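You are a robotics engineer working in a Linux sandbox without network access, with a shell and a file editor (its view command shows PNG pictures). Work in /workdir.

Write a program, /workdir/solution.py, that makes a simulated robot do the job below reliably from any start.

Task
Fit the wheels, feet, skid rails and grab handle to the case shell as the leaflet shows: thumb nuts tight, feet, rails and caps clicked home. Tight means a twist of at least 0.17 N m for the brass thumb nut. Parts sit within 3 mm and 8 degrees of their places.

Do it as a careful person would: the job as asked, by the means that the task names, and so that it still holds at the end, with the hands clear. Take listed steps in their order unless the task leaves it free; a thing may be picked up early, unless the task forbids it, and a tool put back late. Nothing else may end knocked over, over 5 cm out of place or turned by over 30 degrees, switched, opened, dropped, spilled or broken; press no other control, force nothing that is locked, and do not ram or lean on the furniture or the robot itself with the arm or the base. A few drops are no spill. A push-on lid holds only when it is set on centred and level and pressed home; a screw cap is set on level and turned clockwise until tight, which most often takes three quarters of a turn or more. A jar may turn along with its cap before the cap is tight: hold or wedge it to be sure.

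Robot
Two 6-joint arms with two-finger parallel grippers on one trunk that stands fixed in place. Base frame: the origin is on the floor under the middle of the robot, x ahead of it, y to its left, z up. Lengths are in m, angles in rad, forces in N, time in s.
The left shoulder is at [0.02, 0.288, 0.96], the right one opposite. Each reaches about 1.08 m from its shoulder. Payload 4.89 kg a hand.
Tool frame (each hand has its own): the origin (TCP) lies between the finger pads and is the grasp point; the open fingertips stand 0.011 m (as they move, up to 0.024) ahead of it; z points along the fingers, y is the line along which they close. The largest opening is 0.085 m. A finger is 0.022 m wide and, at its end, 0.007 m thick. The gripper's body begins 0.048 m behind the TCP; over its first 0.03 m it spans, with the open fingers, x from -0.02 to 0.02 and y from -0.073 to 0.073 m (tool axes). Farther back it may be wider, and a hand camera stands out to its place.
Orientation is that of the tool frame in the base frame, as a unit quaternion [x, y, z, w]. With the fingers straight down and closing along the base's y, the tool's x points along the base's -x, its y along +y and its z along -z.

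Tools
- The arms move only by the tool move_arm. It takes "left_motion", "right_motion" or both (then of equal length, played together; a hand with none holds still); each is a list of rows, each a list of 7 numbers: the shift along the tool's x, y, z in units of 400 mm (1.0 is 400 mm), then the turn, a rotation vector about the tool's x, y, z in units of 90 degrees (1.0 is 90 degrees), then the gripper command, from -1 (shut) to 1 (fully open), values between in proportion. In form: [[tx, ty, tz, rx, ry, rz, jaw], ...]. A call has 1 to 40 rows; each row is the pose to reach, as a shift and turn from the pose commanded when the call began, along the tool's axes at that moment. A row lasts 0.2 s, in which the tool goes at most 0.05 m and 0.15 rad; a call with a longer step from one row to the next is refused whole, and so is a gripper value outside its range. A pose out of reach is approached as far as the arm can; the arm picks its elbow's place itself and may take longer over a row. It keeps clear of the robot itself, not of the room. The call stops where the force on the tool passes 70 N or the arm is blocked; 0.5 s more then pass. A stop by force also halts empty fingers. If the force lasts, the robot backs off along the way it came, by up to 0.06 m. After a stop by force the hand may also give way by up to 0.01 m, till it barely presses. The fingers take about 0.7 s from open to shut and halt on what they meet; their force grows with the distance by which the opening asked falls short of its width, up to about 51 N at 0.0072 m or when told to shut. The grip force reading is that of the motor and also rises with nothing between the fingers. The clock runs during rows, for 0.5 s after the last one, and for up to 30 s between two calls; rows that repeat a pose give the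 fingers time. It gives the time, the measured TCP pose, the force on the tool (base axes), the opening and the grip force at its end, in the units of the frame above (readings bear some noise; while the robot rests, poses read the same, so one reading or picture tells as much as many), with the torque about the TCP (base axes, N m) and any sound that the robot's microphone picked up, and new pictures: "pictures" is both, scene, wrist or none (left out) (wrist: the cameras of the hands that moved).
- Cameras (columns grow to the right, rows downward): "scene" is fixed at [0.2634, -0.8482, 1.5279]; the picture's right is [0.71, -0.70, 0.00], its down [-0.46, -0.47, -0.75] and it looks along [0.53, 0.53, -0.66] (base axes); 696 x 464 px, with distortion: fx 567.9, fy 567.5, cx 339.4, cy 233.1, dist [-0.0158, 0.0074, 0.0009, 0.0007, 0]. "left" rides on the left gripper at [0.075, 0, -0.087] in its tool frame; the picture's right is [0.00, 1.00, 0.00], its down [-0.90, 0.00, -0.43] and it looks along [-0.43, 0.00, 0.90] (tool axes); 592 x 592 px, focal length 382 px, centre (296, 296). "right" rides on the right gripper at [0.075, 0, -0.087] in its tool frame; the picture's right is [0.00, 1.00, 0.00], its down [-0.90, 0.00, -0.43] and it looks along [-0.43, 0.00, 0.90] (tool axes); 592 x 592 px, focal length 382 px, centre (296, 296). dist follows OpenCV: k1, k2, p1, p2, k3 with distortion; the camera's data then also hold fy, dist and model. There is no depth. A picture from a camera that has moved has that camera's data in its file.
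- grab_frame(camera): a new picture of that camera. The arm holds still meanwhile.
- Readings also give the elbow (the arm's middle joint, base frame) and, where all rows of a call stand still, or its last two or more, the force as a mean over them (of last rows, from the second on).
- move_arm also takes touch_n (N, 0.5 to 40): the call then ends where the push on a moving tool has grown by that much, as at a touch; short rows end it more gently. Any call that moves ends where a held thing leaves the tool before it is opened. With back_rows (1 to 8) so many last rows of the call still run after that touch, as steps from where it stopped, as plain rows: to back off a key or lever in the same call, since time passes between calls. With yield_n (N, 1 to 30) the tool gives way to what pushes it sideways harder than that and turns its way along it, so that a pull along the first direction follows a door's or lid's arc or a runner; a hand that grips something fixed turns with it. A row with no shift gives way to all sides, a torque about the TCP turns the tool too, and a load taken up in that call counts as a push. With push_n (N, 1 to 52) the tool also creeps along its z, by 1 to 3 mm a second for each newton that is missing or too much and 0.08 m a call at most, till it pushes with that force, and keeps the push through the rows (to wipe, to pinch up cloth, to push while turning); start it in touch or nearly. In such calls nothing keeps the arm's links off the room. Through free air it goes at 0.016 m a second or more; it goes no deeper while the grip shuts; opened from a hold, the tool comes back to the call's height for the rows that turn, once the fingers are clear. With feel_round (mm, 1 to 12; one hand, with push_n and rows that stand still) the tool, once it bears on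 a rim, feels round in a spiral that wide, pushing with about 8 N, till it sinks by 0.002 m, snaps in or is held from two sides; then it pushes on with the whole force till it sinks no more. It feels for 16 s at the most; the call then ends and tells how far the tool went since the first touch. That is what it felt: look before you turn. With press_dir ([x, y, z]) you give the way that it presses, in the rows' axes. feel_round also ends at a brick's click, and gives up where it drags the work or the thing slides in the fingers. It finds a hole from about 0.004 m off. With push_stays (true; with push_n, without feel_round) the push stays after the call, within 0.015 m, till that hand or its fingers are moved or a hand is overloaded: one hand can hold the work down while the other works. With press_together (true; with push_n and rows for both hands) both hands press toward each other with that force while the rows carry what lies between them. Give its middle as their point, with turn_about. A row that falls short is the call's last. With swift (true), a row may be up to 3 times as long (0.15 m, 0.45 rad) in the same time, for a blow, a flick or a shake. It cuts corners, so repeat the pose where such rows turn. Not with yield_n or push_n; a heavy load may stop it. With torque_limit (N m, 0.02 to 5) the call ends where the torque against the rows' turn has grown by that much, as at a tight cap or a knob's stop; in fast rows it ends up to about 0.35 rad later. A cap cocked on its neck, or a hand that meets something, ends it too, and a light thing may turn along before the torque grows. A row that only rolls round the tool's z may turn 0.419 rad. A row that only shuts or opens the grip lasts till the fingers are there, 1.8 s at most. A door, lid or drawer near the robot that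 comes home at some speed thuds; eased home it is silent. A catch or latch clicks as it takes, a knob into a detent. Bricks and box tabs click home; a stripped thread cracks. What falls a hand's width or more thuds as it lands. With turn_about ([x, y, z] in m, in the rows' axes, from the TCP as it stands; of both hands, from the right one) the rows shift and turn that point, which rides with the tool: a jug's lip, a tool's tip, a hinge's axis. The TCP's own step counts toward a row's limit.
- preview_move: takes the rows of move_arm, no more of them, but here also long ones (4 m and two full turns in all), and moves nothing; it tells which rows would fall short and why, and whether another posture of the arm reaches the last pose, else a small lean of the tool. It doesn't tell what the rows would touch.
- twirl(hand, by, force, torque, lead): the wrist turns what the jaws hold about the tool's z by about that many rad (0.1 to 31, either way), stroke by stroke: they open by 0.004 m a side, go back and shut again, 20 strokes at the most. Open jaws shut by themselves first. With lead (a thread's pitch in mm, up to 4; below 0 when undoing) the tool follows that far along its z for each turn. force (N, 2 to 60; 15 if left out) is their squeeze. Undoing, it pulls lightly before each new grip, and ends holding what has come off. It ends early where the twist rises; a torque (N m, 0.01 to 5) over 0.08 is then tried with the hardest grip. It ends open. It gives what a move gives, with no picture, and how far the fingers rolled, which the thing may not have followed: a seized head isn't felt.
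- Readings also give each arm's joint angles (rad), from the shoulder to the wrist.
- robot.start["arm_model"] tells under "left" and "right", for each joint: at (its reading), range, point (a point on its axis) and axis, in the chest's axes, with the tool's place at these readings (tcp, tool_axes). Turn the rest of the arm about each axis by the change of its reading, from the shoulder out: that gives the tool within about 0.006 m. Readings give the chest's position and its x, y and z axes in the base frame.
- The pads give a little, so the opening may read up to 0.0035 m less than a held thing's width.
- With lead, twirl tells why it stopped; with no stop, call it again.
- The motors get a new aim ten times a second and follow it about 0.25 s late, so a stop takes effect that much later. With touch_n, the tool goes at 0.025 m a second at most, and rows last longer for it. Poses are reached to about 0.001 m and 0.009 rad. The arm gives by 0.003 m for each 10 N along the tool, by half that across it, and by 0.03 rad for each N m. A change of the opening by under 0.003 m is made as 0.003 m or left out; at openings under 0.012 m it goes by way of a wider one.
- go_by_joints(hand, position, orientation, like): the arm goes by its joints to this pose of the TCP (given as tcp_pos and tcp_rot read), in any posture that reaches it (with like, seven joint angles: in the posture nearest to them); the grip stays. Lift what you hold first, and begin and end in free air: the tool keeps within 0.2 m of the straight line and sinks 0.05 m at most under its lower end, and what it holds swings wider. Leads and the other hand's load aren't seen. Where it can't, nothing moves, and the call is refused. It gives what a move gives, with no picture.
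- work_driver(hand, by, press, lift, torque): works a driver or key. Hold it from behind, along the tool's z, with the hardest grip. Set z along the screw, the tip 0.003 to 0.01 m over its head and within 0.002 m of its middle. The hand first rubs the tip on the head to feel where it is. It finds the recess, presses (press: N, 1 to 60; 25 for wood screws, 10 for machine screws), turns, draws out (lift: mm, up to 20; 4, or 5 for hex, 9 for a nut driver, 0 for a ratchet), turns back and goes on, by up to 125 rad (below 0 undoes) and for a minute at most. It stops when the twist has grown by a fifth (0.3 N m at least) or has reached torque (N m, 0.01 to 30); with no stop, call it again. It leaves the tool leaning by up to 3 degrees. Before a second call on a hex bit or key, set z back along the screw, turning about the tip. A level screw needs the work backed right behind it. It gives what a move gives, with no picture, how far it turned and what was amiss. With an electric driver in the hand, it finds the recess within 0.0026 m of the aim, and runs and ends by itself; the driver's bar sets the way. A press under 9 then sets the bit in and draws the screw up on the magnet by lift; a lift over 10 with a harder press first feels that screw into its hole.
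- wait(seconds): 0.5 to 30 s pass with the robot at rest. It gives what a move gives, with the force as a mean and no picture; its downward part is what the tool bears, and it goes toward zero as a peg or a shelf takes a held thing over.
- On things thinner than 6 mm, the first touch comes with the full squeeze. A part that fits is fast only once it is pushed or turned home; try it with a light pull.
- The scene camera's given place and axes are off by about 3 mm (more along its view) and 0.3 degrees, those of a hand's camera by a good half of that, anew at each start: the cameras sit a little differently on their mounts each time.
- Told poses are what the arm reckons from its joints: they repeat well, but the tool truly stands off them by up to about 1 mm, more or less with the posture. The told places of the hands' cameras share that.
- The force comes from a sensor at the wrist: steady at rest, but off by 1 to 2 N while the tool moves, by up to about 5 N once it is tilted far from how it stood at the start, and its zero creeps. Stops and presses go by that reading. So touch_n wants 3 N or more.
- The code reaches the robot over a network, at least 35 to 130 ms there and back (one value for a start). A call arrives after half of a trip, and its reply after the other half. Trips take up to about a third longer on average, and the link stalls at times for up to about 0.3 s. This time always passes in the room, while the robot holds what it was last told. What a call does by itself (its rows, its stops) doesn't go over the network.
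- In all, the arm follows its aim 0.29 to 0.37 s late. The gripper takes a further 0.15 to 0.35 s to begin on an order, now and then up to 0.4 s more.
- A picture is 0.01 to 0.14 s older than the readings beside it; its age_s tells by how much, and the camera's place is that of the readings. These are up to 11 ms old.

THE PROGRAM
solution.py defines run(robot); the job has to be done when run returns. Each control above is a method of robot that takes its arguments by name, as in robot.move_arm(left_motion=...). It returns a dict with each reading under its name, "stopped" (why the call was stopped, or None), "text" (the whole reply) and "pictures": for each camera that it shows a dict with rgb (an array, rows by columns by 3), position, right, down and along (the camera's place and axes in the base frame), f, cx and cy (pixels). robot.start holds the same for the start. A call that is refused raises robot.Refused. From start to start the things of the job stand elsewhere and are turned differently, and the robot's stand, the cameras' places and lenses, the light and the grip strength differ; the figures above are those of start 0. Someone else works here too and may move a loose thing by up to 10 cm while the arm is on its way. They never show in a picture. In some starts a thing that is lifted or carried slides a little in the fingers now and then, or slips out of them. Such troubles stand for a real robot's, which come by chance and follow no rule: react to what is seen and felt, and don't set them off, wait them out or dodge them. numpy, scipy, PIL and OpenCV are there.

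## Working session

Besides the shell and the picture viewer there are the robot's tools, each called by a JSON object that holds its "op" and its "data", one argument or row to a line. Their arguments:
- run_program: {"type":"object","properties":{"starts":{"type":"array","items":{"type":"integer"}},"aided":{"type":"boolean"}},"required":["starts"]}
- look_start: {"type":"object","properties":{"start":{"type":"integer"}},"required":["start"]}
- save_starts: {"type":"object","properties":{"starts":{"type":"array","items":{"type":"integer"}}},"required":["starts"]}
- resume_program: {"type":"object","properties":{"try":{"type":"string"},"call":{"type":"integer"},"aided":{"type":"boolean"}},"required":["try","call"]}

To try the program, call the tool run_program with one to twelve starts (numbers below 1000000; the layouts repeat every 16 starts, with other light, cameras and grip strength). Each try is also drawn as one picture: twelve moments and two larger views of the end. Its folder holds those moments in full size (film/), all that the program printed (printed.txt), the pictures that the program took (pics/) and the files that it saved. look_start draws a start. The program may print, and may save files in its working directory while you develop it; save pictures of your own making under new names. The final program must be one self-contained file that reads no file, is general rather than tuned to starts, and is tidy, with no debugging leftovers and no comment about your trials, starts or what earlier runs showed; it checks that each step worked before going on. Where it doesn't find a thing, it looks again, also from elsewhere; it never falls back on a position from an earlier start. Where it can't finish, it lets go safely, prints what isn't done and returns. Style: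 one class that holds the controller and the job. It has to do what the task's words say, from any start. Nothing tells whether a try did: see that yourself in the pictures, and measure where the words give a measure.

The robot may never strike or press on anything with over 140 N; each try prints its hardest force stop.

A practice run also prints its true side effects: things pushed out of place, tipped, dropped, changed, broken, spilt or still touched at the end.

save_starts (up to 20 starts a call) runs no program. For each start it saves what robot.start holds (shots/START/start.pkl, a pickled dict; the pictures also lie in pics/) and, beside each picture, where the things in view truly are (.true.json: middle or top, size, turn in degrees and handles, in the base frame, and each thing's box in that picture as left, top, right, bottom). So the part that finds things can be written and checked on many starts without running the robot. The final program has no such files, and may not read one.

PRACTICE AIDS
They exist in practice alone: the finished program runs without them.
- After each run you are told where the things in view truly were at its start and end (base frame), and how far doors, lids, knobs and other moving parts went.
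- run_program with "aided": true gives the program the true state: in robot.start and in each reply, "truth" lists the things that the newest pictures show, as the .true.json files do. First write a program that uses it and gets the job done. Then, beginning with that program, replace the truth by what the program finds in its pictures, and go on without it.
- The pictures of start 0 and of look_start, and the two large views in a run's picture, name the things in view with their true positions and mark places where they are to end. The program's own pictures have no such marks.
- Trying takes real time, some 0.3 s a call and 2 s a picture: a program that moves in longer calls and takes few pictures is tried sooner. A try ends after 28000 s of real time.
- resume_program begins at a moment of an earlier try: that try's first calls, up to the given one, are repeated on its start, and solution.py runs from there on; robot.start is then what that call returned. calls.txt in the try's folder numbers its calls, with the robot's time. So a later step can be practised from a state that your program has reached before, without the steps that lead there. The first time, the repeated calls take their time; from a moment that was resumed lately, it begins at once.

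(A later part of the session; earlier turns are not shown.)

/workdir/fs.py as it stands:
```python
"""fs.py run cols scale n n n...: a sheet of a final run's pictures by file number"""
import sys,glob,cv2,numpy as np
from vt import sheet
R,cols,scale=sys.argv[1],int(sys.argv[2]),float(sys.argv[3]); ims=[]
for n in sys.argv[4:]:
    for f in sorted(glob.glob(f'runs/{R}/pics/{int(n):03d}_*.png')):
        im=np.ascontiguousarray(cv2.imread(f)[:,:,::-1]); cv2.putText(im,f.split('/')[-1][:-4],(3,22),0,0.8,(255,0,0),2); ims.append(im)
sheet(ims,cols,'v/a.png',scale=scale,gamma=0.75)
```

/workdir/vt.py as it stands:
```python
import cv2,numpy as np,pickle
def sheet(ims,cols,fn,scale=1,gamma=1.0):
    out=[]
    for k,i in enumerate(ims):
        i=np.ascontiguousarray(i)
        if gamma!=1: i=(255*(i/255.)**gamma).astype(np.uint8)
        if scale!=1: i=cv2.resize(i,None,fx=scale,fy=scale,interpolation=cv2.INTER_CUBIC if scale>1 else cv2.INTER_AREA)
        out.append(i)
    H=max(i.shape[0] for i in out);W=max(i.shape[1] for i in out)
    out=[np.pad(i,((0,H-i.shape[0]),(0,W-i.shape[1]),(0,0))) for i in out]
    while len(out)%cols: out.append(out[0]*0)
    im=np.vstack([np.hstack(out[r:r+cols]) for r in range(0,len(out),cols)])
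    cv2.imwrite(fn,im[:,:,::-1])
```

{"op": "run_program", "data": {
  "starts": [120,121,122,123,124,125,126,127,128,129,130,131]
}}

```text
start 120: the program ran to its end; ended at 1783 s after 591 calls; force stops 0; side effects: none; picture: runs/052_start120/film.png
truly, at the start (base frame, m): teal case shell middle [0.819, -0.041, 0.785], turned -90.0 degrees; black wheel housing middle [0.738, 0.194, 0.759], turned -65.0 degrees; orange case wheel middle [1.0, -0.31, 0.78], turned 177.0 degrees; grey axle keeper middle [0.92, 0.312, 0.759], turned -68.0 degrees; black wheel housing middle [0.673, -0.035, 0.759], turned 176.0 degrees; orange case wheel middle [0.996, -0.4, 0.78], turned 177.0 degrees; grey axle keeper middle [0.953, 0.229, 0.759], turned -68.0 degrees; black grab handle middle [0.681, -0.221, 0.757], turned -88.0 degrees; black case foot middle [0.984, -0.199, 0.754], turned 67.0 degrees; grey skid rail middle [0.759, 0.322, 0.748], turned 65.0 degrees; red handle cap middle [0.678, -0.483, 0.747], turned 127.0 degrees; black case foot middle [0.869, -0.568, 0.754], turned 169.0 degrees; grey skid rail middle [0.868, 0.417, 0.748], turned -82.0 degrees; red handle cap middle [0.73, -0.378, 0.747], turned 71.0 degrees; brass thumb nut middle [0.816, -0.439, 0.746], turned 67.0 degrees; brass thumb nut middle [0.839, -0.319, 0.746], turned 128.0 degrees
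truly, at the end (base frame, m): teal case shell middle [0.724, -0.063, 0.785], turned -92.0 degrees; black wheel housing middle [0.757, 0.071, 0.799], turned -92.0 degrees; orange case wheel middle [0.756, 0.071, 0.814], turned 178.0 degrees; grey axle keeper middle [0.756, 0.071, 0.821], turned -92.0 degrees; black wheel housing middle [0.748, -0.199, 0.799], turned 89.0 degrees; orange case wheel middle [0.748, -0.198, 0.814], turned 179.0 degrees; grey axle keeper middle [0.748, -0.199, 0.821], turned -92.0 degrees; black grab handle middle [0.656, -0.061, 0.797], turned 88.0 degrees; black case foot middle [0.652, 0.074, 0.813], turned -99.0 degrees; grey skid rail middle [0.75, -0.136, 0.788], turned 88.0 degrees; red handle cap middle [0.658, -0.007, 0.794], turned -132.0 degrees; black case foot middle [0.644, -0.196, 0.813], turned 99.0 degrees; grey skid rail middle [0.754, 0.008, 0.788], turned -92.0 degrees; red handle cap middle [0.654, -0.115, 0.794], turned 174.0 degrees; brass thumb nut middle [0.8, -0.2, 0.83], turned -127.0 degrees; brass thumb nut middle [0.704, 0.073, 0.83], turned -46.0 degrees
Setback: a part slipped from the right hand
Setback: the handle has moved
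All parts are fitted.

start 121: the program ran to its end; ended at 2153 s after 676 calls; force stops 0; side effects: none; picture: runs/052_start121/film.png
truly, at the start (base frame, m): teal case shell middle [0.899, 0.003, 0.785], turned 90.0 degrees; black wheel housing middle [0.654, 0.118, 0.759], turned 9.0 degrees; orange case wheel middle [0.928, -0.239, 0.78], turned -171.0 degrees; grey axle keeper middle [0.939, 0.333, 0.759], turned -87.0 degrees; black wheel housing middle [0.714, 0.31, 0.759], turned 84.0 degrees; orange case wheel middle [0.942, -0.328, 0.78], turned -171.0 degrees; grey axle keeper middle [0.943, 0.243, 0.759], turned -87.0 degrees; black grab handle middle [0.793, -0.325, 0.757], turned 41.0 degrees; black case foot middle [0.625, -0.135, 0.754], turned 61.0 degrees; grey skid rail middle [0.736, 0.196, 0.748], turned 164.0 degrees; red handle cap middle [0.755, -0.508, 0.747], turned 137.0 degrees; black case foot middle [0.876, -0.446, 0.754], turned -152.0 degrees; grey skid rail middle [0.893, 0.493, 0.748], turned 147.0 degrees; red handle cap middle [1.028, -0.201, 0.747], turned 141.0 degrees; brass thumb nut middle [0.67, -0.035, 0.746], turned -84.0 degrees; brass thumb nut middle [0.737, -0.19, 0.746], turned -159.0 degrees
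truly, at the end (base frame, m): teal case shell middle [0.786, -0.039, 0.785], turned 108.0 degrees; black wheel housing middle [0.802, -0.175, 0.799], turned -72.0 degrees; orange case wheel middle [0.719, 0.081, 0.814], turned 18.0 degrees; grey axle keeper middle [0.718, 0.081, 0.821], turned -72.0 degrees; black wheel housing middle [0.718, 0.082, 0.799], turned 108.0 degrees; orange case wheel middle [0.801, -0.176, 0.814], turned -161.0 degrees; grey axle keeper middle [0.801, -0.176, 0.821], turned -72.0 degrees; black grab handle middle [0.851, -0.018, 0.797], turned 108.0 degrees; black case foot middle [0.817, 0.113, 0.813], turned -85.0 degrees; grey skid rail middle [0.738, 0.021, 0.788], turned 108.0 degrees; red handle cap middle [0.868, -0.069, 0.794], turned 79.0 degrees; black case foot middle [0.9, -0.144, 0.813], turned -86.0 degrees; grey skid rail middle [0.782, -0.116, 0.788], turned -72.0 degrees; red handle cap middle [0.834, 0.034, 0.794], turned -98.0 degrees; brass thumb nut middle [0.669, 0.065, 0.83], turned 122.0 degrees; brass thumb nut middle [0.768, 0.097, 0.83], turned 40.0 degrees
Setback: a part slipped from the right hand
Setback: the thumb nut has moved
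Setback: a part slipped from the right hand
All parts are fitted.

start 122: the program ran to its end; ended at 1636 s after 542 calls; force stops 0; side effects: none; picture: runs/052_start122/film.png
truly, at the start (base frame, m): teal case shell middle [0.866, -0.056, 0.785], turned 94.0 degrees; black wheel housing middle [0.758, 0.187, 0.759], turned -83.0 degrees; orange case wheel middle [0.937, -0.336, 0.78], turned -157.0 degrees; grey axle keeper middle [0.955, 0.313, 0.759], turned -93.0 degrees; black wheel housing middle [0.765, 0.265, 0.759], turned -88.0 degrees; orange case wheel middle [0.972, -0.419, 0.78], turned -157.0 degrees; grey axle keeper middle [0.95, 0.223, 0.759], turned -93.0 degrees; black grab handle middle [0.707, -0.31, 0.757], turned -167.0 degrees; black case foot middle [0.832, -0.332, 0.754], turned 122.0 degrees; grey skid rail middle [0.695, 0.314, 0.748], turned -92.0 degrees; red handle cap middle [0.924, -0.544, 0.747], turned -8.0 degrees; black case foot middle [1.014, -0.207, 0.754], turned -92.0 degrees; grey skid rail middle [0.75, 0.371, 0.748], turned -93.0 degrees; red handle cap middle [0.811, -0.546, 0.747], turned -92.0 degrees; brass thumb nut middle [0.684, -0.226, 0.746], turned 63.0 degrees; brass thumb nut middle [0.807, -0.491, 0.746], turned -3.0 degrees
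truly, at the end (base frame, m): teal case shell middle [0.733, 0.0, 0.785], turned 92.0 degrees; black wheel housing middle [0.702, 0.134, 0.799], turned -88.0 degrees; orange case wheel middle [0.709, -0.136, 0.814], turned -178.0 degrees; grey axle keeper middle [0.702, 0.135, 0.821], turned -88.0 degrees; black wheel housing middle [0.709, -0.136, 0.799], turned 92.0 degrees; orange case wheel middle [0.702, 0.134, 0.814], turned 2.0 degrees; grey axle keeper middle [0.709, -0.136, 0.821], turned -89.0 degrees; black grab handle middle [0.801, 0.002, 0.797], turned -89.0 degrees; black case foot middle [0.813, -0.133, 0.813], turned -59.0 degrees; grey skid rail middle [0.703, 0.071, 0.788], turned -88.0 degrees; red handle cap middle [0.8, 0.056, 0.794], turned 99.0 degrees; black case foot middle [0.805, 0.137, 0.813], turned -102.0 degrees; grey skid rail middle [0.707, -0.073, 0.788], turned -89.0 degrees; red handle cap middle [0.802, -0.052, 0.794], turned -158.0 degrees; brass thumb nut middle [0.649, 0.133, 0.83], turned -106.0 degrees; brass thumb nut middle [0.761, -0.134, 0.83], turned -174.0 degrees
Setback: the housing has moved
All parts are fitted.

start 123: the program ran to its end; ended at 2188 s after 676 calls; force stops 0; side effects: none; picture: runs/052_start123/film.png
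truly, at the start (base frame, m): teal case shell middle [0.82, -0.16, 0.785], turned -90.0 degrees; black wheel housing middle [0.713, 0.368, 0.759], turned 32.0 degrees; orange case wheel middle [0.925, -0.435, 0.78], turned 178.0 degrees; grey axle keeper middle [0.899, 0.213, 0.759], turned -90.0 degrees; black wheel housing middle [0.745, 0.092, 0.759], turned -177.0 degrees; orange case wheel middle [0.922, -0.525, 0.78], turned 178.0 degrees; grey axle keeper middle [0.898, 0.123, 0.759], turned -90.0 degrees; black grab handle middle [0.719, -0.544, 0.757], turned 30.0 degrees; black case foot middle [0.986, -0.323, 0.754], turned -142.0 degrees; grey skid rail middle [0.725, 0.23, 0.748], turned 118.0 degrees; red handle cap middle [0.66, -0.183, 0.747], turned -161.0 degrees; black case foot middle [0.772, -0.666, 0.754], turned 142.0 degrees; grey skid rail middle [0.85, 0.348, 0.748], turned 87.0 degrees; red handle cap middle [0.655, -0.421, 0.747], turned 54.0 degrees; brass thumb nut middle [0.996, -0.438, 0.746], turned -49.0 degrees; brass thumb nut middle [0.911, -0.603, 0.746], turned 90.0 degrees
truly, at the end (base frame, m): teal case shell middle [0.721, -0.12, 0.785], turned -92.0 degrees; orange case wheel middle [0.745, -0.256, 0.814], turned 178.0 degrees; black wheel housing middle [0.745, -0.256, 0.799], turned 88.0 degrees; grey axle keeper middle [0.744, -0.256, 0.821], turned -92.0 degrees; grey skid rail middle [0.747, -0.193, 0.788], turned -91.0 degrees; black case foot middle [0.641, -0.253, 0.813], turned -120.0 degrees; grey skid rail middle [0.752, -0.049, 0.788], turned 88.0 degrees; brass thumb nut middle [0.693, -0.255, 0.83], turned 157.0 degrees; brass thumb nut middle [0.797, -0.258, 0.83], turned 43.0 degrees
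Setback: a part slipped from the left hand
Setback: a part slipped from the right hand
Setback: a part slipped from the right hand
Setback: a part slipped from the right hand
Setback: a part slipped from the right hand
Setback: a part slipped from the right hand
All parts are fitted.

start 124: the program ran to its end; ended at 1762 s after 599 calls; force stops 0; side effects: none; picture: runs/052_start124/film.png
truly, at the start (base frame, m): teal case shell middle [0.841, -0.064, 0.785], turned -86.0 degrees; black wheel housing middle [0.681, 0.071, 0.759], turned 7.0 degrees; orange case wheel middle [0.937, -0.315, 0.78], turned 180.0 degrees; grey axle keeper middle [1.03, 0.279, 0.759], turned -98.0 degrees; black wheel housing middle [0.844, 0.268, 0.759], turned -106.0 degrees; orange case wheel middle [0.937, -0.405, 0.78], turned 180.0 degrees; grey axle keeper middle [1.018, 0.189, 0.759], turned -98.0 degrees; black grab handle middle [0.701, -0.555, 0.757], turned -156.0 degrees; black case foot middle [0.663, -0.113, 0.754], turned 108.0 degrees; grey skid rail middle [0.766, 0.343, 0.748], turned -102.0 degrees; red handle cap middle [0.655, -0.283, 0.747], turned -24.0 degrees; black case foot middle [0.807, -0.303, 0.754], turned 112.0 degrees; grey skid rail middle [0.765, 0.498, 0.748], turned -16.0 degrees; red handle cap middle [0.702, -0.364, 0.747], turned -155.0 degrees; brass thumb nut middle [1.007, -0.499, 0.746], turned 33.0 degrees; brass thumb nut middle [0.743, -0.311, 0.746], turned 145.0 degrees
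truly, at the end (base frame, m): teal case shell middle [0.724, -0.064, 0.785], turned -89.0 degrees; black wheel housing middle [0.755, -0.199, 0.799], turned -88.0 degrees; orange case wheel middle [0.755, -0.199, 0.814], turned -178.0 degrees; grey axle keeper middle [0.748, 0.071, 0.821], turned -88.0 degrees; black wheel housing middle [0.749, 0.071, 0.799], turned -88.0 degrees; orange case wheel middle [0.75, 0.071, 0.814], turned -179.0 degrees; grey axle keeper middle [0.755, -0.199, 0.821], turned -89.0 degrees; black grab handle middle [0.657, -0.066, 0.797], turned -89.0 degrees; black case foot middle [0.652, -0.201, 0.813], turned 96.0 degrees; grey skid rail middle [0.75, 0.008, 0.788], turned -88.0 degrees; red handle cap middle [0.655, -0.012, 0.794], turned 78.0 degrees; black case foot middle [0.645, 0.069, 0.813], turned 118.0 degrees; grey skid rail middle [0.754, -0.136, 0.788], turned -88.0 degrees; red handle cap middle [0.658, -0.12, 0.794], turned -62.0 degrees; brass thumb nut middle [0.801, 0.073, 0.83], turned -167.0 degrees; brass thumb nut middle [0.704, -0.2, 0.83], turned -51.0 degrees
Setback: the thumb nut has tilted in the fingers
All parts are fitted.

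start 125: the program ran to its end; ended at 2483 s after 843 calls; force stops 0; side effects: none; picture: runs/052_start125/film.png
truly, at the start (base frame, m): teal case shell middle [0.866, -0.052, 0.785], turned -93.0 degrees; black wheel housing middle [0.792, 0.167, 0.759], turned -84.0 degrees; orange case wheel middle [0.994, -0.316, 0.78], turned 174.0 degrees; grey axle keeper middle [1.013, 0.287, 0.759], turned -84.0 degrees; black wheel housing middle [0.815, 0.247, 0.759], turned -83.0 degrees; orange case wheel middle [0.984, -0.406, 0.78], turned 174.0 degrees; grey axle keeper middle [1.023, 0.197, 0.759], turned -84.0 degrees; black grab handle middle [0.705, -0.374, 0.757], turned 100.0 degrees; black case foot middle [0.702, -0.167, 0.754], turned 32.0 degrees; grey skid rail middle [0.745, 0.4, 0.748], turned -87.0 degrees; red handle cap middle [0.807, -0.53, 0.747], turned 175.0 degrees; black case foot middle [1.076, -0.13, 0.754], turned 83.0 degrees; grey skid rail middle [0.813, 0.314, 0.748], turned -94.0 degrees; red handle cap middle [0.761, -0.504, 0.747], turned 53.0 degrees; brass thumb nut middle [0.717, 0.027, 0.746], turned -167.0 degrees; brass thumb nut middle [0.846, -0.41, 0.746], turned 44.0 degrees
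truly, at the end (base frame, m): teal case shell middle [0.776, -0.014, 0.785], turned -90.0 degrees; black wheel housing middle [0.804, -0.149, 0.799], turned 90.0 degrees; orange case wheel middle [0.804, 0.122, 0.814], turned 180.0 degrees; grey axle keeper middle [0.803, 0.121, 0.821], turned -90.0 degrees; black wheel housing middle [0.804, 0.121, 0.799], turned -90.0 degrees; orange case wheel middle [0.805, -0.149, 0.814], turned -180.0 degrees; grey axle keeper middle [0.804, -0.149, 0.821], turned -90.0 degrees; black grab handle middle [0.708, -0.014, 0.797], turned -90.0 degrees; black case foot middle [0.701, -0.149, 0.813], turned 97.0 degrees; grey skid rail middle [0.804, 0.058, 0.788], turned -90.0 degrees; red handle cap middle [0.708, 0.04, 0.794], turned -77.0 degrees; black case foot middle [0.699, 0.121, 0.813], turned -100.0 degrees; grey skid rail middle [0.804, -0.086, 0.788], turned 91.0 degrees; red handle cap middle [0.708, -0.068, 0.794], turned 158.0 degrees; brass thumb nut middle [0.751, 0.121, 0.83], turned -128.0 degrees; brass thumb nut middle [0.855, 0.121, 0.83], turned -23.0 degrees
Setback: a part slipped from the left hand
Setback: the rail does not click home
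Setback: the rail is not at its seat
All parts are fitted.

start 126: the program ran to its end; ended at 2012 s after 658 calls; force stops 0; side effects: none; picture: runs/052_start126/film.png
truly, at the start (base frame, m): teal case shell middle [0.848, -0.048, 0.785], turned 91.0 degrees; black wheel housing middle [0.731, 0.196, 0.759], turned -80.0 degrees; orange case wheel middle [0.938, -0.289, 0.78], turned -172.0 degrees; grey axle keeper middle [0.897, 0.312, 0.759], turned -81.0 degrees; black wheel housing middle [0.667, 0.472, 0.759], turned 166.0 degrees; orange case wheel middle [0.951, -0.378, 0.78], turned -172.0 degrees; grey axle keeper middle [0.911, 0.223, 0.759], turned -81.0 degrees; black grab handle middle [0.684, -0.416, 0.757], turned -104.0 degrees; black case foot middle [0.714, -0.552, 0.754], turned -54.0 degrees; grey skid rail middle [0.71, 0.318, 0.748], turned -107.0 degrees; red handle cap middle [0.826, -0.483, 0.747], turned 95.0 degrees; black case foot middle [0.704, -0.242, 0.754], turned -86.0 degrees; grey skid rail middle [0.792, 0.443, 0.748], turned 96.0 degrees; red handle cap middle [0.641, -0.281, 0.747], turned -129.0 degrees; brass thumb nut middle [0.936, -0.492, 0.746], turned -22.0 degrees; brass thumb nut middle [0.773, -0.378, 0.746], turned -104.0 degrees
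truly, at the end (base frame, m): teal case shell middle [0.793, -0.029, 0.785], turned 108.0 degrees; black wheel housing middle [0.725, 0.09, 0.799], turned -72.0 degrees; orange case wheel middle [0.809, -0.166, 0.814], turned -162.0 degrees; grey axle keeper middle [0.725, 0.09, 0.821], turned -72.0 degrees; black wheel housing middle [0.809, -0.166, 0.799], turned -72.0 degrees; orange case wheel middle [0.725, 0.09, 0.814], turned -162.0 degrees; grey axle keeper middle [0.809, -0.166, 0.821], turned -72.0 degrees; black grab handle middle [0.858, -0.009, 0.797], turned -72.0 degrees; black case foot middle [0.908, -0.134, 0.813], turned -73.0 degrees; grey skid rail middle [0.789, -0.107, 0.788], turned 108.0 degrees; red handle cap middle [0.841, 0.043, 0.794], turned -140.0 degrees; black case foot middle [0.824, 0.123, 0.813], turned -70.0 degrees; grey skid rail middle [0.744, 0.03, 0.788], turned 108.0 degrees; red handle cap middle [0.875, -0.06, 0.794], turned 160.0 degrees; brass thumb nut middle [0.759, -0.183, 0.83], turned 39.0 degrees; brass thumb nut middle [0.675, 0.074, 0.83], turned 175.0 degrees
Setback: a part slipped from the right hand
Setback: a part slipped from the right hand
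Setback: a part slipped from the right hand
Setback: a part slipped from the right hand
All parts are fitted.

start 127: the program ran to its end; ended at 1893 s after 623 calls; force stops 0; side effects: none; picture: runs/052_start127/film.png
truly, at the start (base frame, m): teal case shell middle [0.813, -0.04, 0.785], turned 180.0 degrees; black wheel housing middle [0.719, 0.122, 0.759], turned 84.0 degrees; orange case wheel middle [1.048, -0.286, 0.78], turned 167.0 degrees; grey axle keeper middle [0.941, 0.289, 0.759], turned -87.0 degrees; black wheel housing middle [0.93, 0.434, 0.759], turned -131.0 degrees; orange case wheel middle [1.027, -0.374, 0.78], turned 167.0 degrees; grey axle keeper middle [0.945, 0.199, 0.759], turned -87.0 degrees; black grab handle middle [0.683, -0.34, 0.757], turned -91.0 degrees; black case foot middle [0.933, -0.438, 0.754], turned 75.0 degrees; grey skid rail middle [0.699, 0.294, 0.748], turned 77.0 degrees; red handle cap middle [0.76, -0.204, 0.747], turned 164.0 degrees; black case foot middle [0.832, -0.212, 0.754], turned -120.0 degrees; grey skid rail middle [0.748, 0.416, 0.748], turned -13.0 degrees; red handle cap middle [0.747, -0.33, 0.747], turned 140.0 degrees; brass thumb nut middle [0.95, -0.193, 0.746], turned 105.0 degrees; brass thumb nut middle [0.656, -0.219, 0.746], turned -105.0 degrees
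truly, at the end (base frame, m): teal case shell middle [0.723, 0.004, 0.785], turned 99.0 degrees; black wheel housing middle [0.675, 0.133, 0.799], turned -82.0 degrees; orange case wheel middle [0.676, 0.133, 0.814], turned -171.0 degrees; grey axle keeper middle [0.675, 0.133, 0.821], turned -81.0 degrees; black wheel housing middle [0.716, -0.134, 0.799], turned -82.0 degrees; orange case wheel middle [0.716, -0.133, 0.814], turned -171.0 degrees; grey axle keeper middle [0.715, -0.134, 0.821], turned -81.0 degrees; black grab handle middle [0.79, 0.014, 0.797], turned 99.0 degrees; black case foot middle [0.778, 0.149, 0.813], turned -56.0 degrees; grey skid rail middle [0.684, 0.071, 0.788], turned 99.0 degrees; red handle cap middle [0.798, -0.039, 0.794], turned 89.0 degrees; black case foot middle [0.818, -0.118, 0.813], turned -179.0 degrees; grey skid rail middle [0.706, -0.072, 0.788], turned -81.0 degrees; red handle cap middle [0.782, 0.067, 0.794], turned -119.0 degrees; brass thumb nut middle [0.664, -0.142, 0.83], turned 62.0 degrees; brass thumb nut middle [0.726, 0.141, 0.83], turned -30.0 degrees
Setback: a part slipped from the right hand
Setback: the shell is not where it was
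Setback: a part slipped from the left hand
Setback: a part slipped from the left hand
All parts are fitted.

start 128: the program ran to its end; ended at 1469 s after 557 calls; force stops 0; side effects: none; picture: runs/052_start128/film.png
truly, at the start (base frame, m): teal case shell middle [0.907, -0.183, 0.785], turned -93.0 degrees; black wheel housing middle [0.708, 0.015, 0.759], turned -161.0 degrees; orange case wheel middle [0.957, -0.427, 0.78], turned 172.0 degrees; grey axle keeper middle [0.959, 0.15, 0.759], turned -99.0 degrees; black wheel housing middle [0.716, 0.251, 0.759], turned 113.0 degrees; orange case wheel middle [0.945, -0.516, 0.78], turned 172.0 degrees; grey axle keeper middle [0.945, 0.062, 0.759], turned -99.0 degrees; black grab handle middle [0.667, -0.395, 0.757], turned -97.0 degrees; black case foot middle [0.75, -0.462, 0.754], turned -80.0 degrees; grey skid rail middle [0.99, 0.239, 0.748], turned 81.0 degrees; red handle cap middle [0.679, -0.255, 0.747], turned 143.0 degrees; black case foot middle [0.909, -0.697, 0.754], turned -151.0 degrees; grey skid rail middle [0.773, 0.353, 0.748], turned -128.0 degrees; red handle cap middle [0.815, -0.414, 0.747], turned 22.0 degrees; brass thumb nut middle [0.681, -0.161, 0.746], turned -82.0 degrees; brass thumb nut middle [0.861, -0.569, 0.746], turned -159.0 degrees
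truly, at the end (base frame, m): teal case shell middle [0.749, -0.146, 0.785], turned -106.0 degrees; black wheel housing middle [0.739, -0.284, 0.799], turned 75.0 degrees; orange case wheel middle [0.813, -0.025, 0.814], turned 164.0 degrees; grey axle keeper middle [0.812, -0.024, 0.821], turned -106.0 degrees; black wheel housing middle [0.813, -0.024, 0.799], turned 74.0 degrees; orange case wheel middle [0.739, -0.284, 0.814], turned 165.0 degrees; grey axle keeper middle [0.739, -0.284, 0.821], turned -106.0 degrees; black grab handle middle [0.684, -0.127, 0.797], turned 74.0 degrees; black case foot middle [0.639, -0.256, 0.813], turned 87.0 degrees; grey skid rail middle [0.756, -0.223, 0.788], turned 74.0 degrees; red handle cap middle [0.669, -0.18, 0.794], turned -133.0 degrees; black case foot middle [0.712, 0.004, 0.813], turned 105.0 degrees; grey skid rail middle [0.795, -0.085, 0.788], turned -106.0 degrees; red handle cap middle [0.698, -0.076, 0.794], turned 109.0 degrees; brass thumb nut middle [0.789, -0.298, 0.83], turned 47.0 degrees; brass thumb nut middle [0.862, -0.038, 0.83], turned 31.0 degrees
All parts are fitted.

start 129: the program ran to its end; ended at 1578 s after 557 calls; force stops 0; side effects: none; picture: runs/052_start129/film.png
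truly, at the start (base frame, m): teal case shell middle [0.827, -0.063, 0.785], turned 86.0 degrees; black wheel housing middle [0.799, 0.168, 0.759], turned 93.0 degrees; orange case wheel middle [0.968, -0.313, 0.78], turned 166.0 degrees; grey axle keeper middle [0.954, 0.268, 0.759], turned -90.0 degrees; black wheel housing middle [0.771, 0.267, 0.759], turned -98.0 degrees; orange case wheel middle [0.946, -0.401, 0.78], turned 166.0 degrees; grey axle keeper middle [0.954, 0.178, 0.759], turned -90.0 degrees; black grab handle middle [0.725, -0.356, 0.757], turned -82.0 degrees; black case foot middle [0.827, -0.287, 0.754], turned -162.0 degrees; grey skid rail middle [1.019, 0.386, 0.748], turned 72.0 degrees; red handle cap middle [0.961, -0.514, 0.747], turned -10.0 degrees; black case foot middle [0.844, -0.361, 0.754], turned 142.0 degrees; grey skid rail middle [0.844, 0.442, 0.748], turned 97.0 degrees; red handle cap middle [0.826, -0.42, 0.747], turned -164.0 degrees; brass thumb nut middle [1.096, -0.429, 0.746], turned 162.0 degrees; brass thumb nut middle [0.869, -0.445, 0.746], turned -91.0 degrees
truly, at the end (base frame, m): teal case shell middle [0.778, -0.062, 0.785], turned 93.0 degrees; black wheel housing middle [0.757, -0.198, 0.799], turned -86.0 degrees; orange case wheel middle [0.743, 0.071, 0.814], turned -177.0 degrees; grey axle keeper middle [0.742, 0.071, 0.821], turned -87.0 degrees; black wheel housing middle [0.743, 0.071, 0.799], turned -87.0 degrees; orange case wheel middle [0.757, -0.199, 0.814], turned -176.0 degrees; grey axle keeper middle [0.757, -0.198, 0.821], turned -87.0 degrees; black grab handle middle [0.845, -0.058, 0.797], turned 93.0 degrees; black case foot middle [0.846, 0.077, 0.813], turned 92.0 degrees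; grey skid rail middle [0.753, -0.136, 0.788], turned 93.0 degrees; red handle cap middle [0.843, -0.005, 0.794], turned 99.0 degrees; black case foot middle [0.86, -0.193, 0.813], turned -72.0 degrees; grey skid rail middle [0.746, 0.008, 0.788], turned 93.0 degrees; red handle cap middle [0.848, -0.113, 0.794], turned -65.0 degrees; brass thumb nut middle [0.795, 0.074, 0.83], turned 144.0 degrees; brass thumb nut middle [0.691, 0.068, 0.83], turned 114.0 degrees
Setback: a part slipped from the left hand
All parts are fitted.

start 130: the program ran to its end; ended at 1534 s after 538 calls; force stops 0; side effects: none; picture: runs/052_start130/film.png
truly, at the start (base frame, m): teal case shell middle [0.816, 0.004, 0.785], turned -9.0 degrees; black wheel housing middle [0.726, 0.239, 0.759], turned -105.0 degrees; orange case wheel middle [1.052, -0.233, 0.78], turned -179.0 degrees; grey axle keeper middle [0.911, 0.303, 0.759], turned -84.0 degrees; black wheel housing middle [0.907, 0.404, 0.759], turned 91.0 degrees; orange case wheel middle [1.054, -0.323, 0.78], turned -179.0 degrees; grey axle keeper middle [0.921, 0.213, 0.759], turned -84.0 degrees; black grab handle middle [0.725, -0.344, 0.757], turned 89.0 degrees; black case foot middle [0.828, -0.371, 0.754], turned 21.0 degrees; grey skid rail middle [0.681, 0.339, 0.748], turned 72.0 degrees; red handle cap middle [0.675, -0.162, 0.747], turned -101.0 degrees; black case foot middle [0.844, -0.225, 0.754], turned -137.0 degrees; grey skid rail middle [0.714, 0.469, 0.748], turned 64.0 degrees; red handle cap middle [0.918, -0.223, 0.747], turned -8.0 degrees; brass thumb nut middle [0.909, -0.495, 0.746], turned -101.0 degrees; brass thumb nut middle [0.953, -0.36, 0.746], turned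 79.0 degrees
truly, at the end (base frame, m): teal case shell middle [0.717, 0.061, 0.785], turned -87.0 degrees; black wheel housing middle [0.752, -0.072, 0.799], turned -87.0 degrees; orange case wheel middle [0.737, 0.197, 0.814], turned -177.0 degrees; grey axle keeper middle [0.737, 0.197, 0.821], turned -87.0 degrees; black wheel housing middle [0.738, 0.197, 0.799], turned -87.0 degrees; orange case wheel middle [0.751, -0.072, 0.814], turned -177.0 degrees; grey axle keeper middle [0.752, -0.072, 0.821], turned -87.0 degrees; black grab handle middle [0.649, 0.058, 0.797], turned -87.0 degrees; black case foot middle [0.634, 0.192, 0.813], turned 125.0 degrees; grey skid rail middle [0.741, 0.134, 0.788], turned 93.0 degrees; red handle cap middle [0.652, 0.003, 0.794], turned -145.0 degrees; black case foot middle [0.648, -0.078, 0.813], turned 107.0 degrees; grey skid rail middle [0.748, -0.01, 0.788], turned 93.0 degrees; red handle cap middle [0.646, 0.111, 0.794], turned 86.0 degrees; brass thumb nut middle [0.7, -0.075, 0.83], turned 91.0 degrees; brass thumb nut middle [0.79, 0.2, 0.83], turned 149.0 degrees
All parts are fitted.

start 131: the program ran to its end; ended at 1472 s after 513 calls; force stops 0; side effects: none; picture: runs/052_start131/film.png
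truly, at the start (base frame, m): teal case shell middle [0.807, -0.113, 0.785], turned -87.0 degrees; black wheel housing middle [0.723, 0.142, 0.759], turned -86.0 degrees; orange case wheel middle [0.878, -0.349, 0.78], turned 178.0 degrees; grey axle keeper middle [0.894, 0.218, 0.759], turned -90.0 degrees; black wheel housing middle [0.713, 0.222, 0.759], turned -102.0 degrees; orange case wheel middle [0.875, -0.439, 0.78], turned 178.0 degrees; grey axle keeper middle [0.893, 0.128, 0.759], turned -90.0 degrees; black grab handle middle [0.753, -0.44, 0.757], turned 135.0 degrees; black case foot middle [0.976, -0.199, 0.754], turned -106.0 degrees; grey skid rail middle [0.95, 0.337, 0.748], turned -116.0 degrees; red handle cap middle [0.654, -0.314, 0.747], turned 74.0 degrees; black case foot middle [1.03, -0.54, 0.754], turned -53.0 degrees; grey skid rail middle [0.734, 0.349, 0.748], turned 33.0 degrees; red handle cap middle [0.754, -0.324, 0.747], turned -115.0 degrees; brass thumb nut middle [0.783, -0.565, 0.746], turned -18.0 degrees; brass thumb nut middle [0.719, -0.545, 0.746], turned -30.0 degrees
truly, at the end (base frame, m): teal case shell middle [0.728, -0.11, 0.785], turned -98.0 degrees; black wheel housing middle [0.736, -0.248, 0.799], turned -98.0 degrees; orange case wheel middle [0.736, -0.248, 0.814], turned 173.0 degrees; grey axle keeper middle [0.775, 0.02, 0.821], turned -98.0 degrees; black wheel housing middle [0.775, 0.02, 0.799], turned -98.0 degrees; orange case wheel middle [0.775, 0.02, 0.814], turned 172.0 degrees; grey axle keeper middle [0.736, -0.248, 0.821], turned -98.0 degrees; black grab handle middle [0.661, -0.1, 0.797], turned -98.0 degrees; black case foot middle [0.672, 0.034, 0.813], turned 111.0 degrees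; grey skid rail middle [0.746, -0.185, 0.788], turned -98.0 degrees; red handle cap middle [0.669, -0.047, 0.794], turned 115.0 degrees; black case foot middle [0.634, -0.233, 0.813], turned 109.0 degrees; grey skid rail middle [0.766, -0.043, 0.788], turned 82.0 degrees; red handle cap middle [0.653, -0.154, 0.794], turned -154.0 degrees; brass thumb nut middle [0.724, 0.027, 0.83], turned -177.0 degrees; brass thumb nut middle [0.685, -0.24, 0.83], turned 143.0 degrees
Setback: a part slipped from the left hand
All parts are fitted.
```

```bash
cd /workdir; cat > ends.py <<'E'
import sys,glob,cv2,numpy as np
from vt import sheet
run,out=sys.argv[1],sys.argv[2]; ims=[]
for s in sys.argv[3:]:
    for f in sorted(glob.glob(f'runs/{run}_start{s}/pics/*.png'))[-2:]:
        im=np.ascontiguousarray(cv2.imread(f)[:440,:,::-1]); cv2.putText(im,f'{s} '+f.split('/')[-1][:-4],(3,22),0,0.8,(255,0,0),2); ims.append(im)
sheet(ims,4,out,scale=0.75,gamma=0.75)
E
python ends.py 052 v/a.png 120 121 122 123 124 125; python ends.py 052 v/b.png 126 127 128 129 130 131; cmp solution.py final_052.py && echo same
```

```text
same
```

View /workdir/v/a.png

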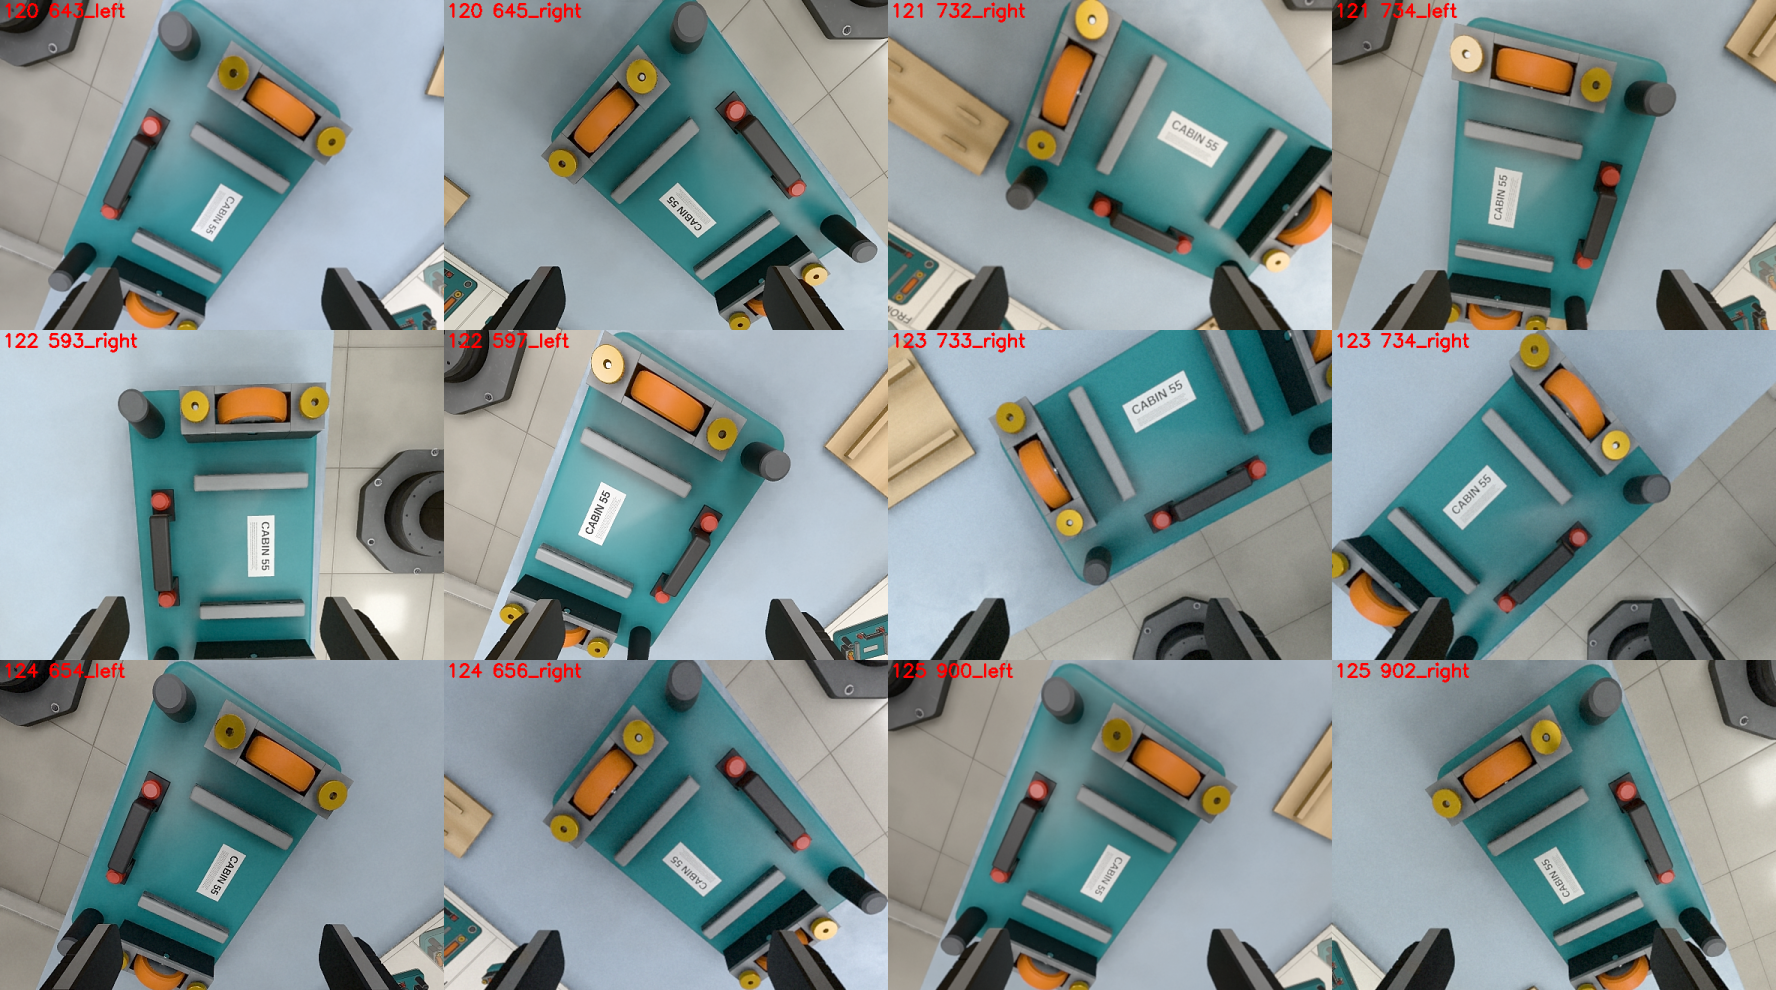

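View /workdir/v/b.png

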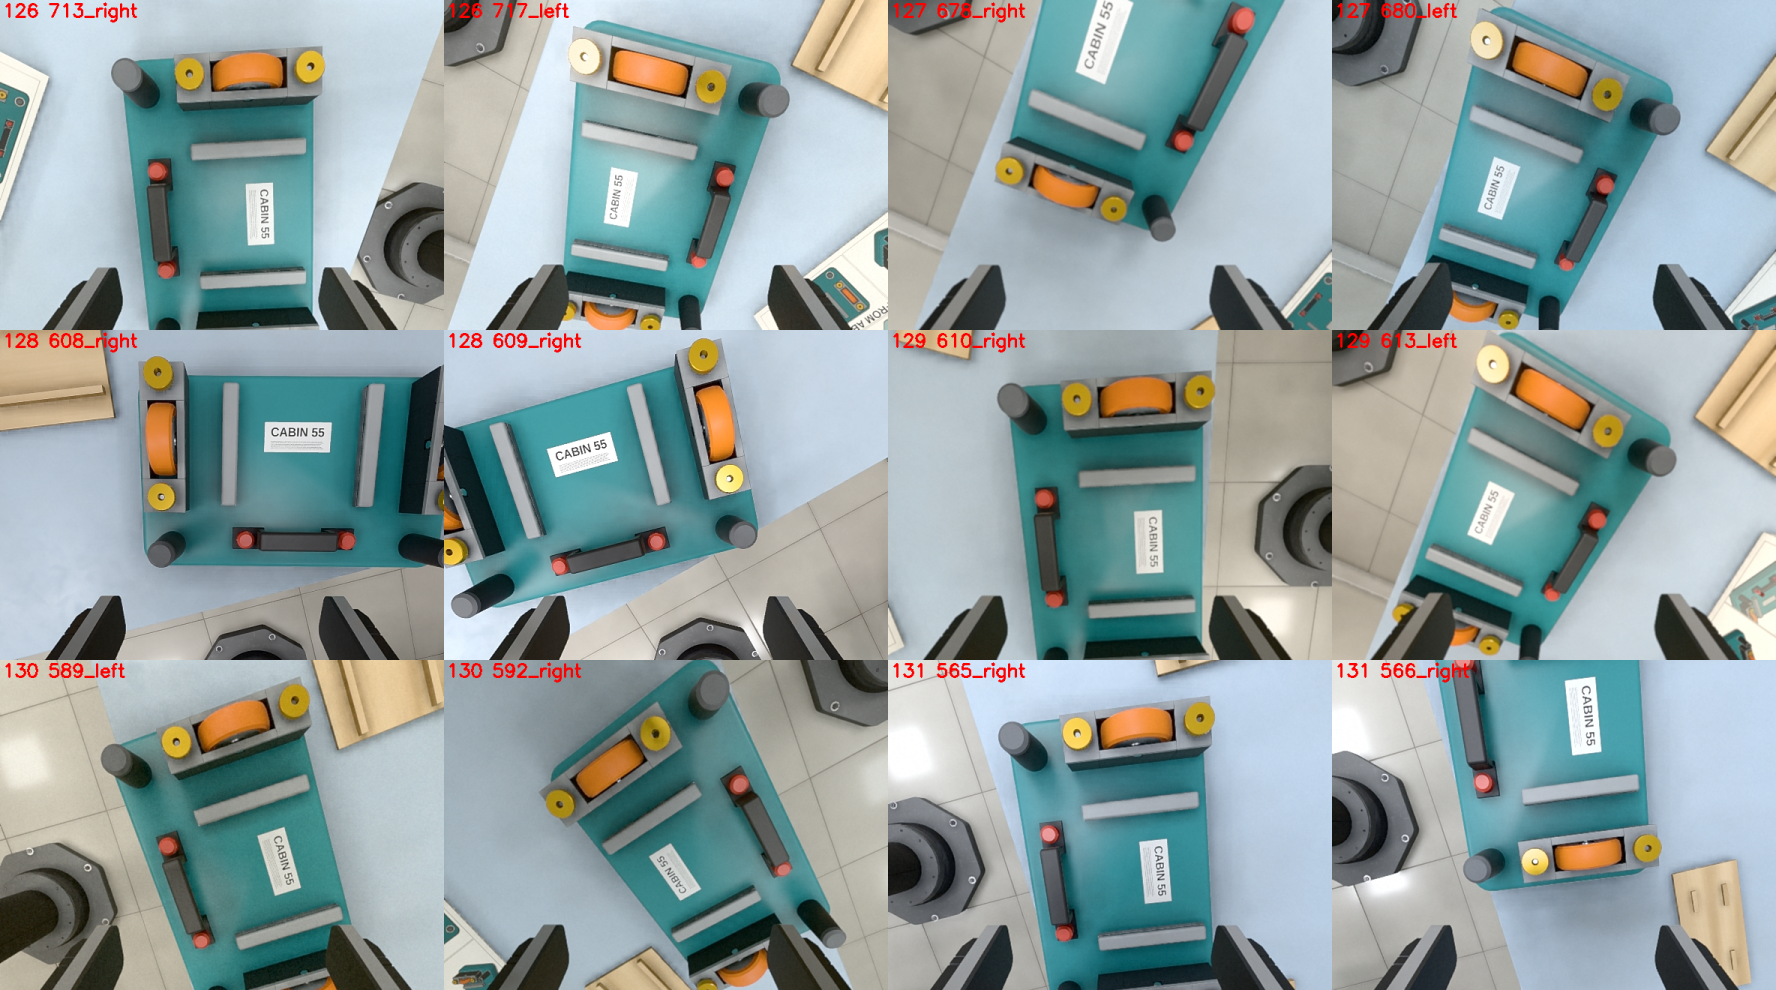

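View /workdir/runs/052_start123/film.png

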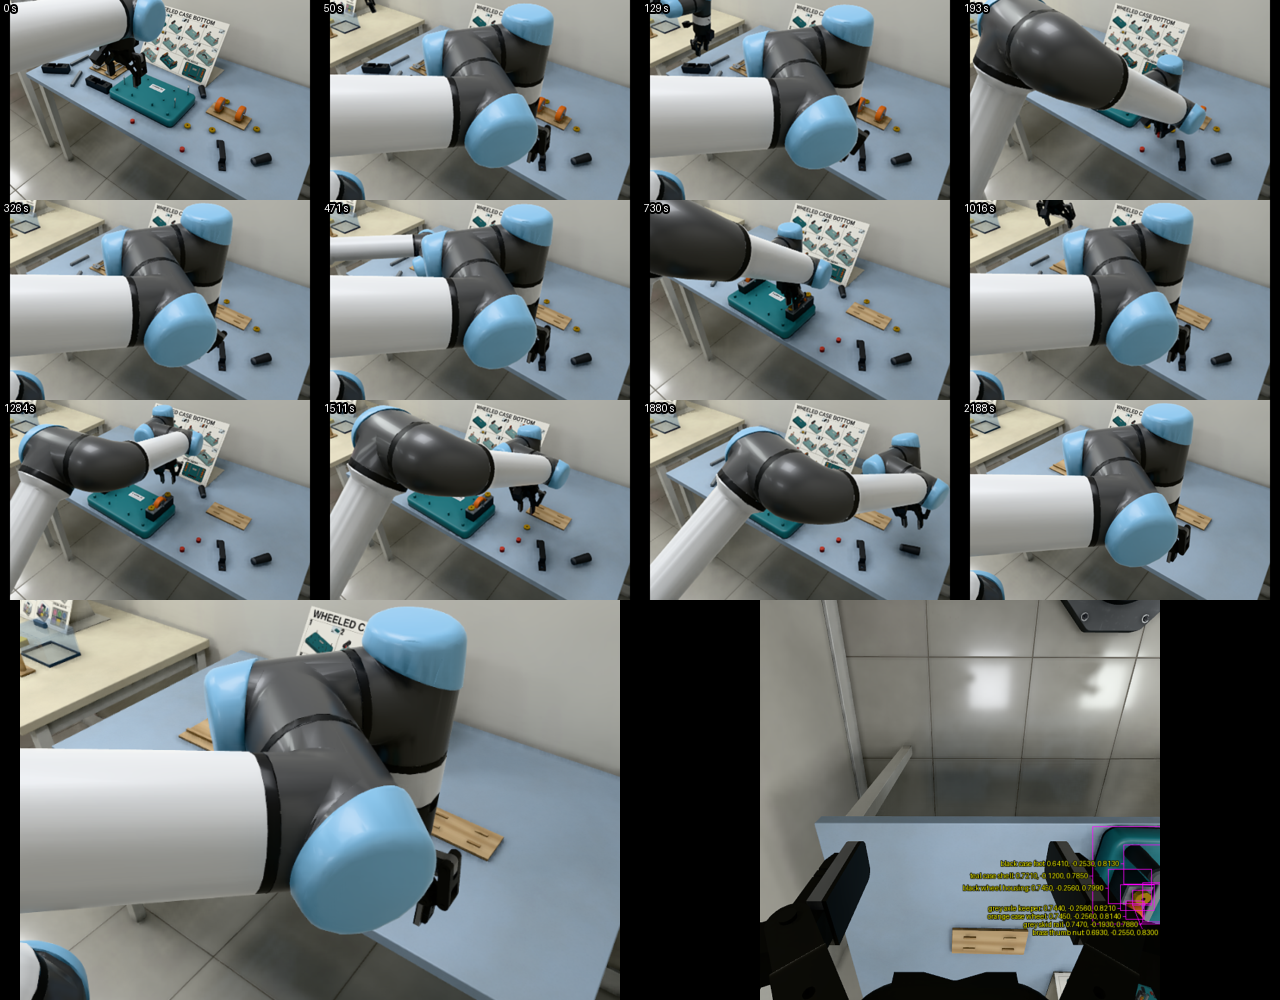

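```bash
cd /workdir; ls runs/052_start125/pics | grep png | tr '\n' ' ' | sed 's/.png//g;s/_right/r/g;s/_left/l/g' | tail -c 900; echo; grep -c "slipped" runs/052_*/printed.txt
```

```text
131l 134l 137l 139l 146l 151r 154r 156r 157r 159r 166r 168r 170r 172r 173r 176r 182r 185l 188l 190l 191l 193l 199l 201l 204l 206l 207l 209l 215l 216l 218l 220l 221l 223l 272l 274r 276r 278r 280r 282r 327r 331r 332r 334r 337r 339r 386r 388r 389r 391r 394r 401l 402l 403l 405l 406l 409l 410l 412l 461l 463r 464r 466r 467r 472r 473r 474r 475r 477r 479r 481r 482r 485r 491r 492r 506r 507r 509r 511r 516r 517r 518r 520r 521r 523r 524r 530r 531r 532r 536l 537l 539l 541l 542l 545l 552l 562l 563l 565l 566l 568l 574l 584l 585l 587l 588l 590l 596l 714r 715r 716r 717r 718r 719r 722l 723l 724l 725l 727l 728l 729l 732r 733r 734r 735r 736r 737r 739l 740l 741l 742l 745r 747r 748r 752l 753l 755l 757l 764r 766r 767r 768r 769r 771r 773r 779r 780r 781r 784r 785r 788r 790r 792r 798r 808r 809r 811r 813r 815r 820r 825r 831r 833r 834r 836r 838r 840r 847r 858r 859r 861r 863r 865r 870r 875r 880r 885r 891r 900l 902r 
runs/052_start120/printed.txt:1
runs/052_start121/printed.txt:2
runs/052_start122/printed.txt:0
runs/052_start123/printed.txt:6
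runs/052_start124/printed.txt:0
runs/052_start125/printed.txt:1
runs/052_start126/printed.txt:4
runs/052_start127/printed.txt:3
runs/052_start128/printed.txt:0
runs/052_start129/printed.txt:1
runs/052_start130/printed.txt:0
runs/052_start131/printed.txt:1
```

```bash
cd /workdir; python fs.py 052_start125 4 0.7 584 587 588 590 596 727 728 729 752 755 757 779
```

```text
(no output)
```

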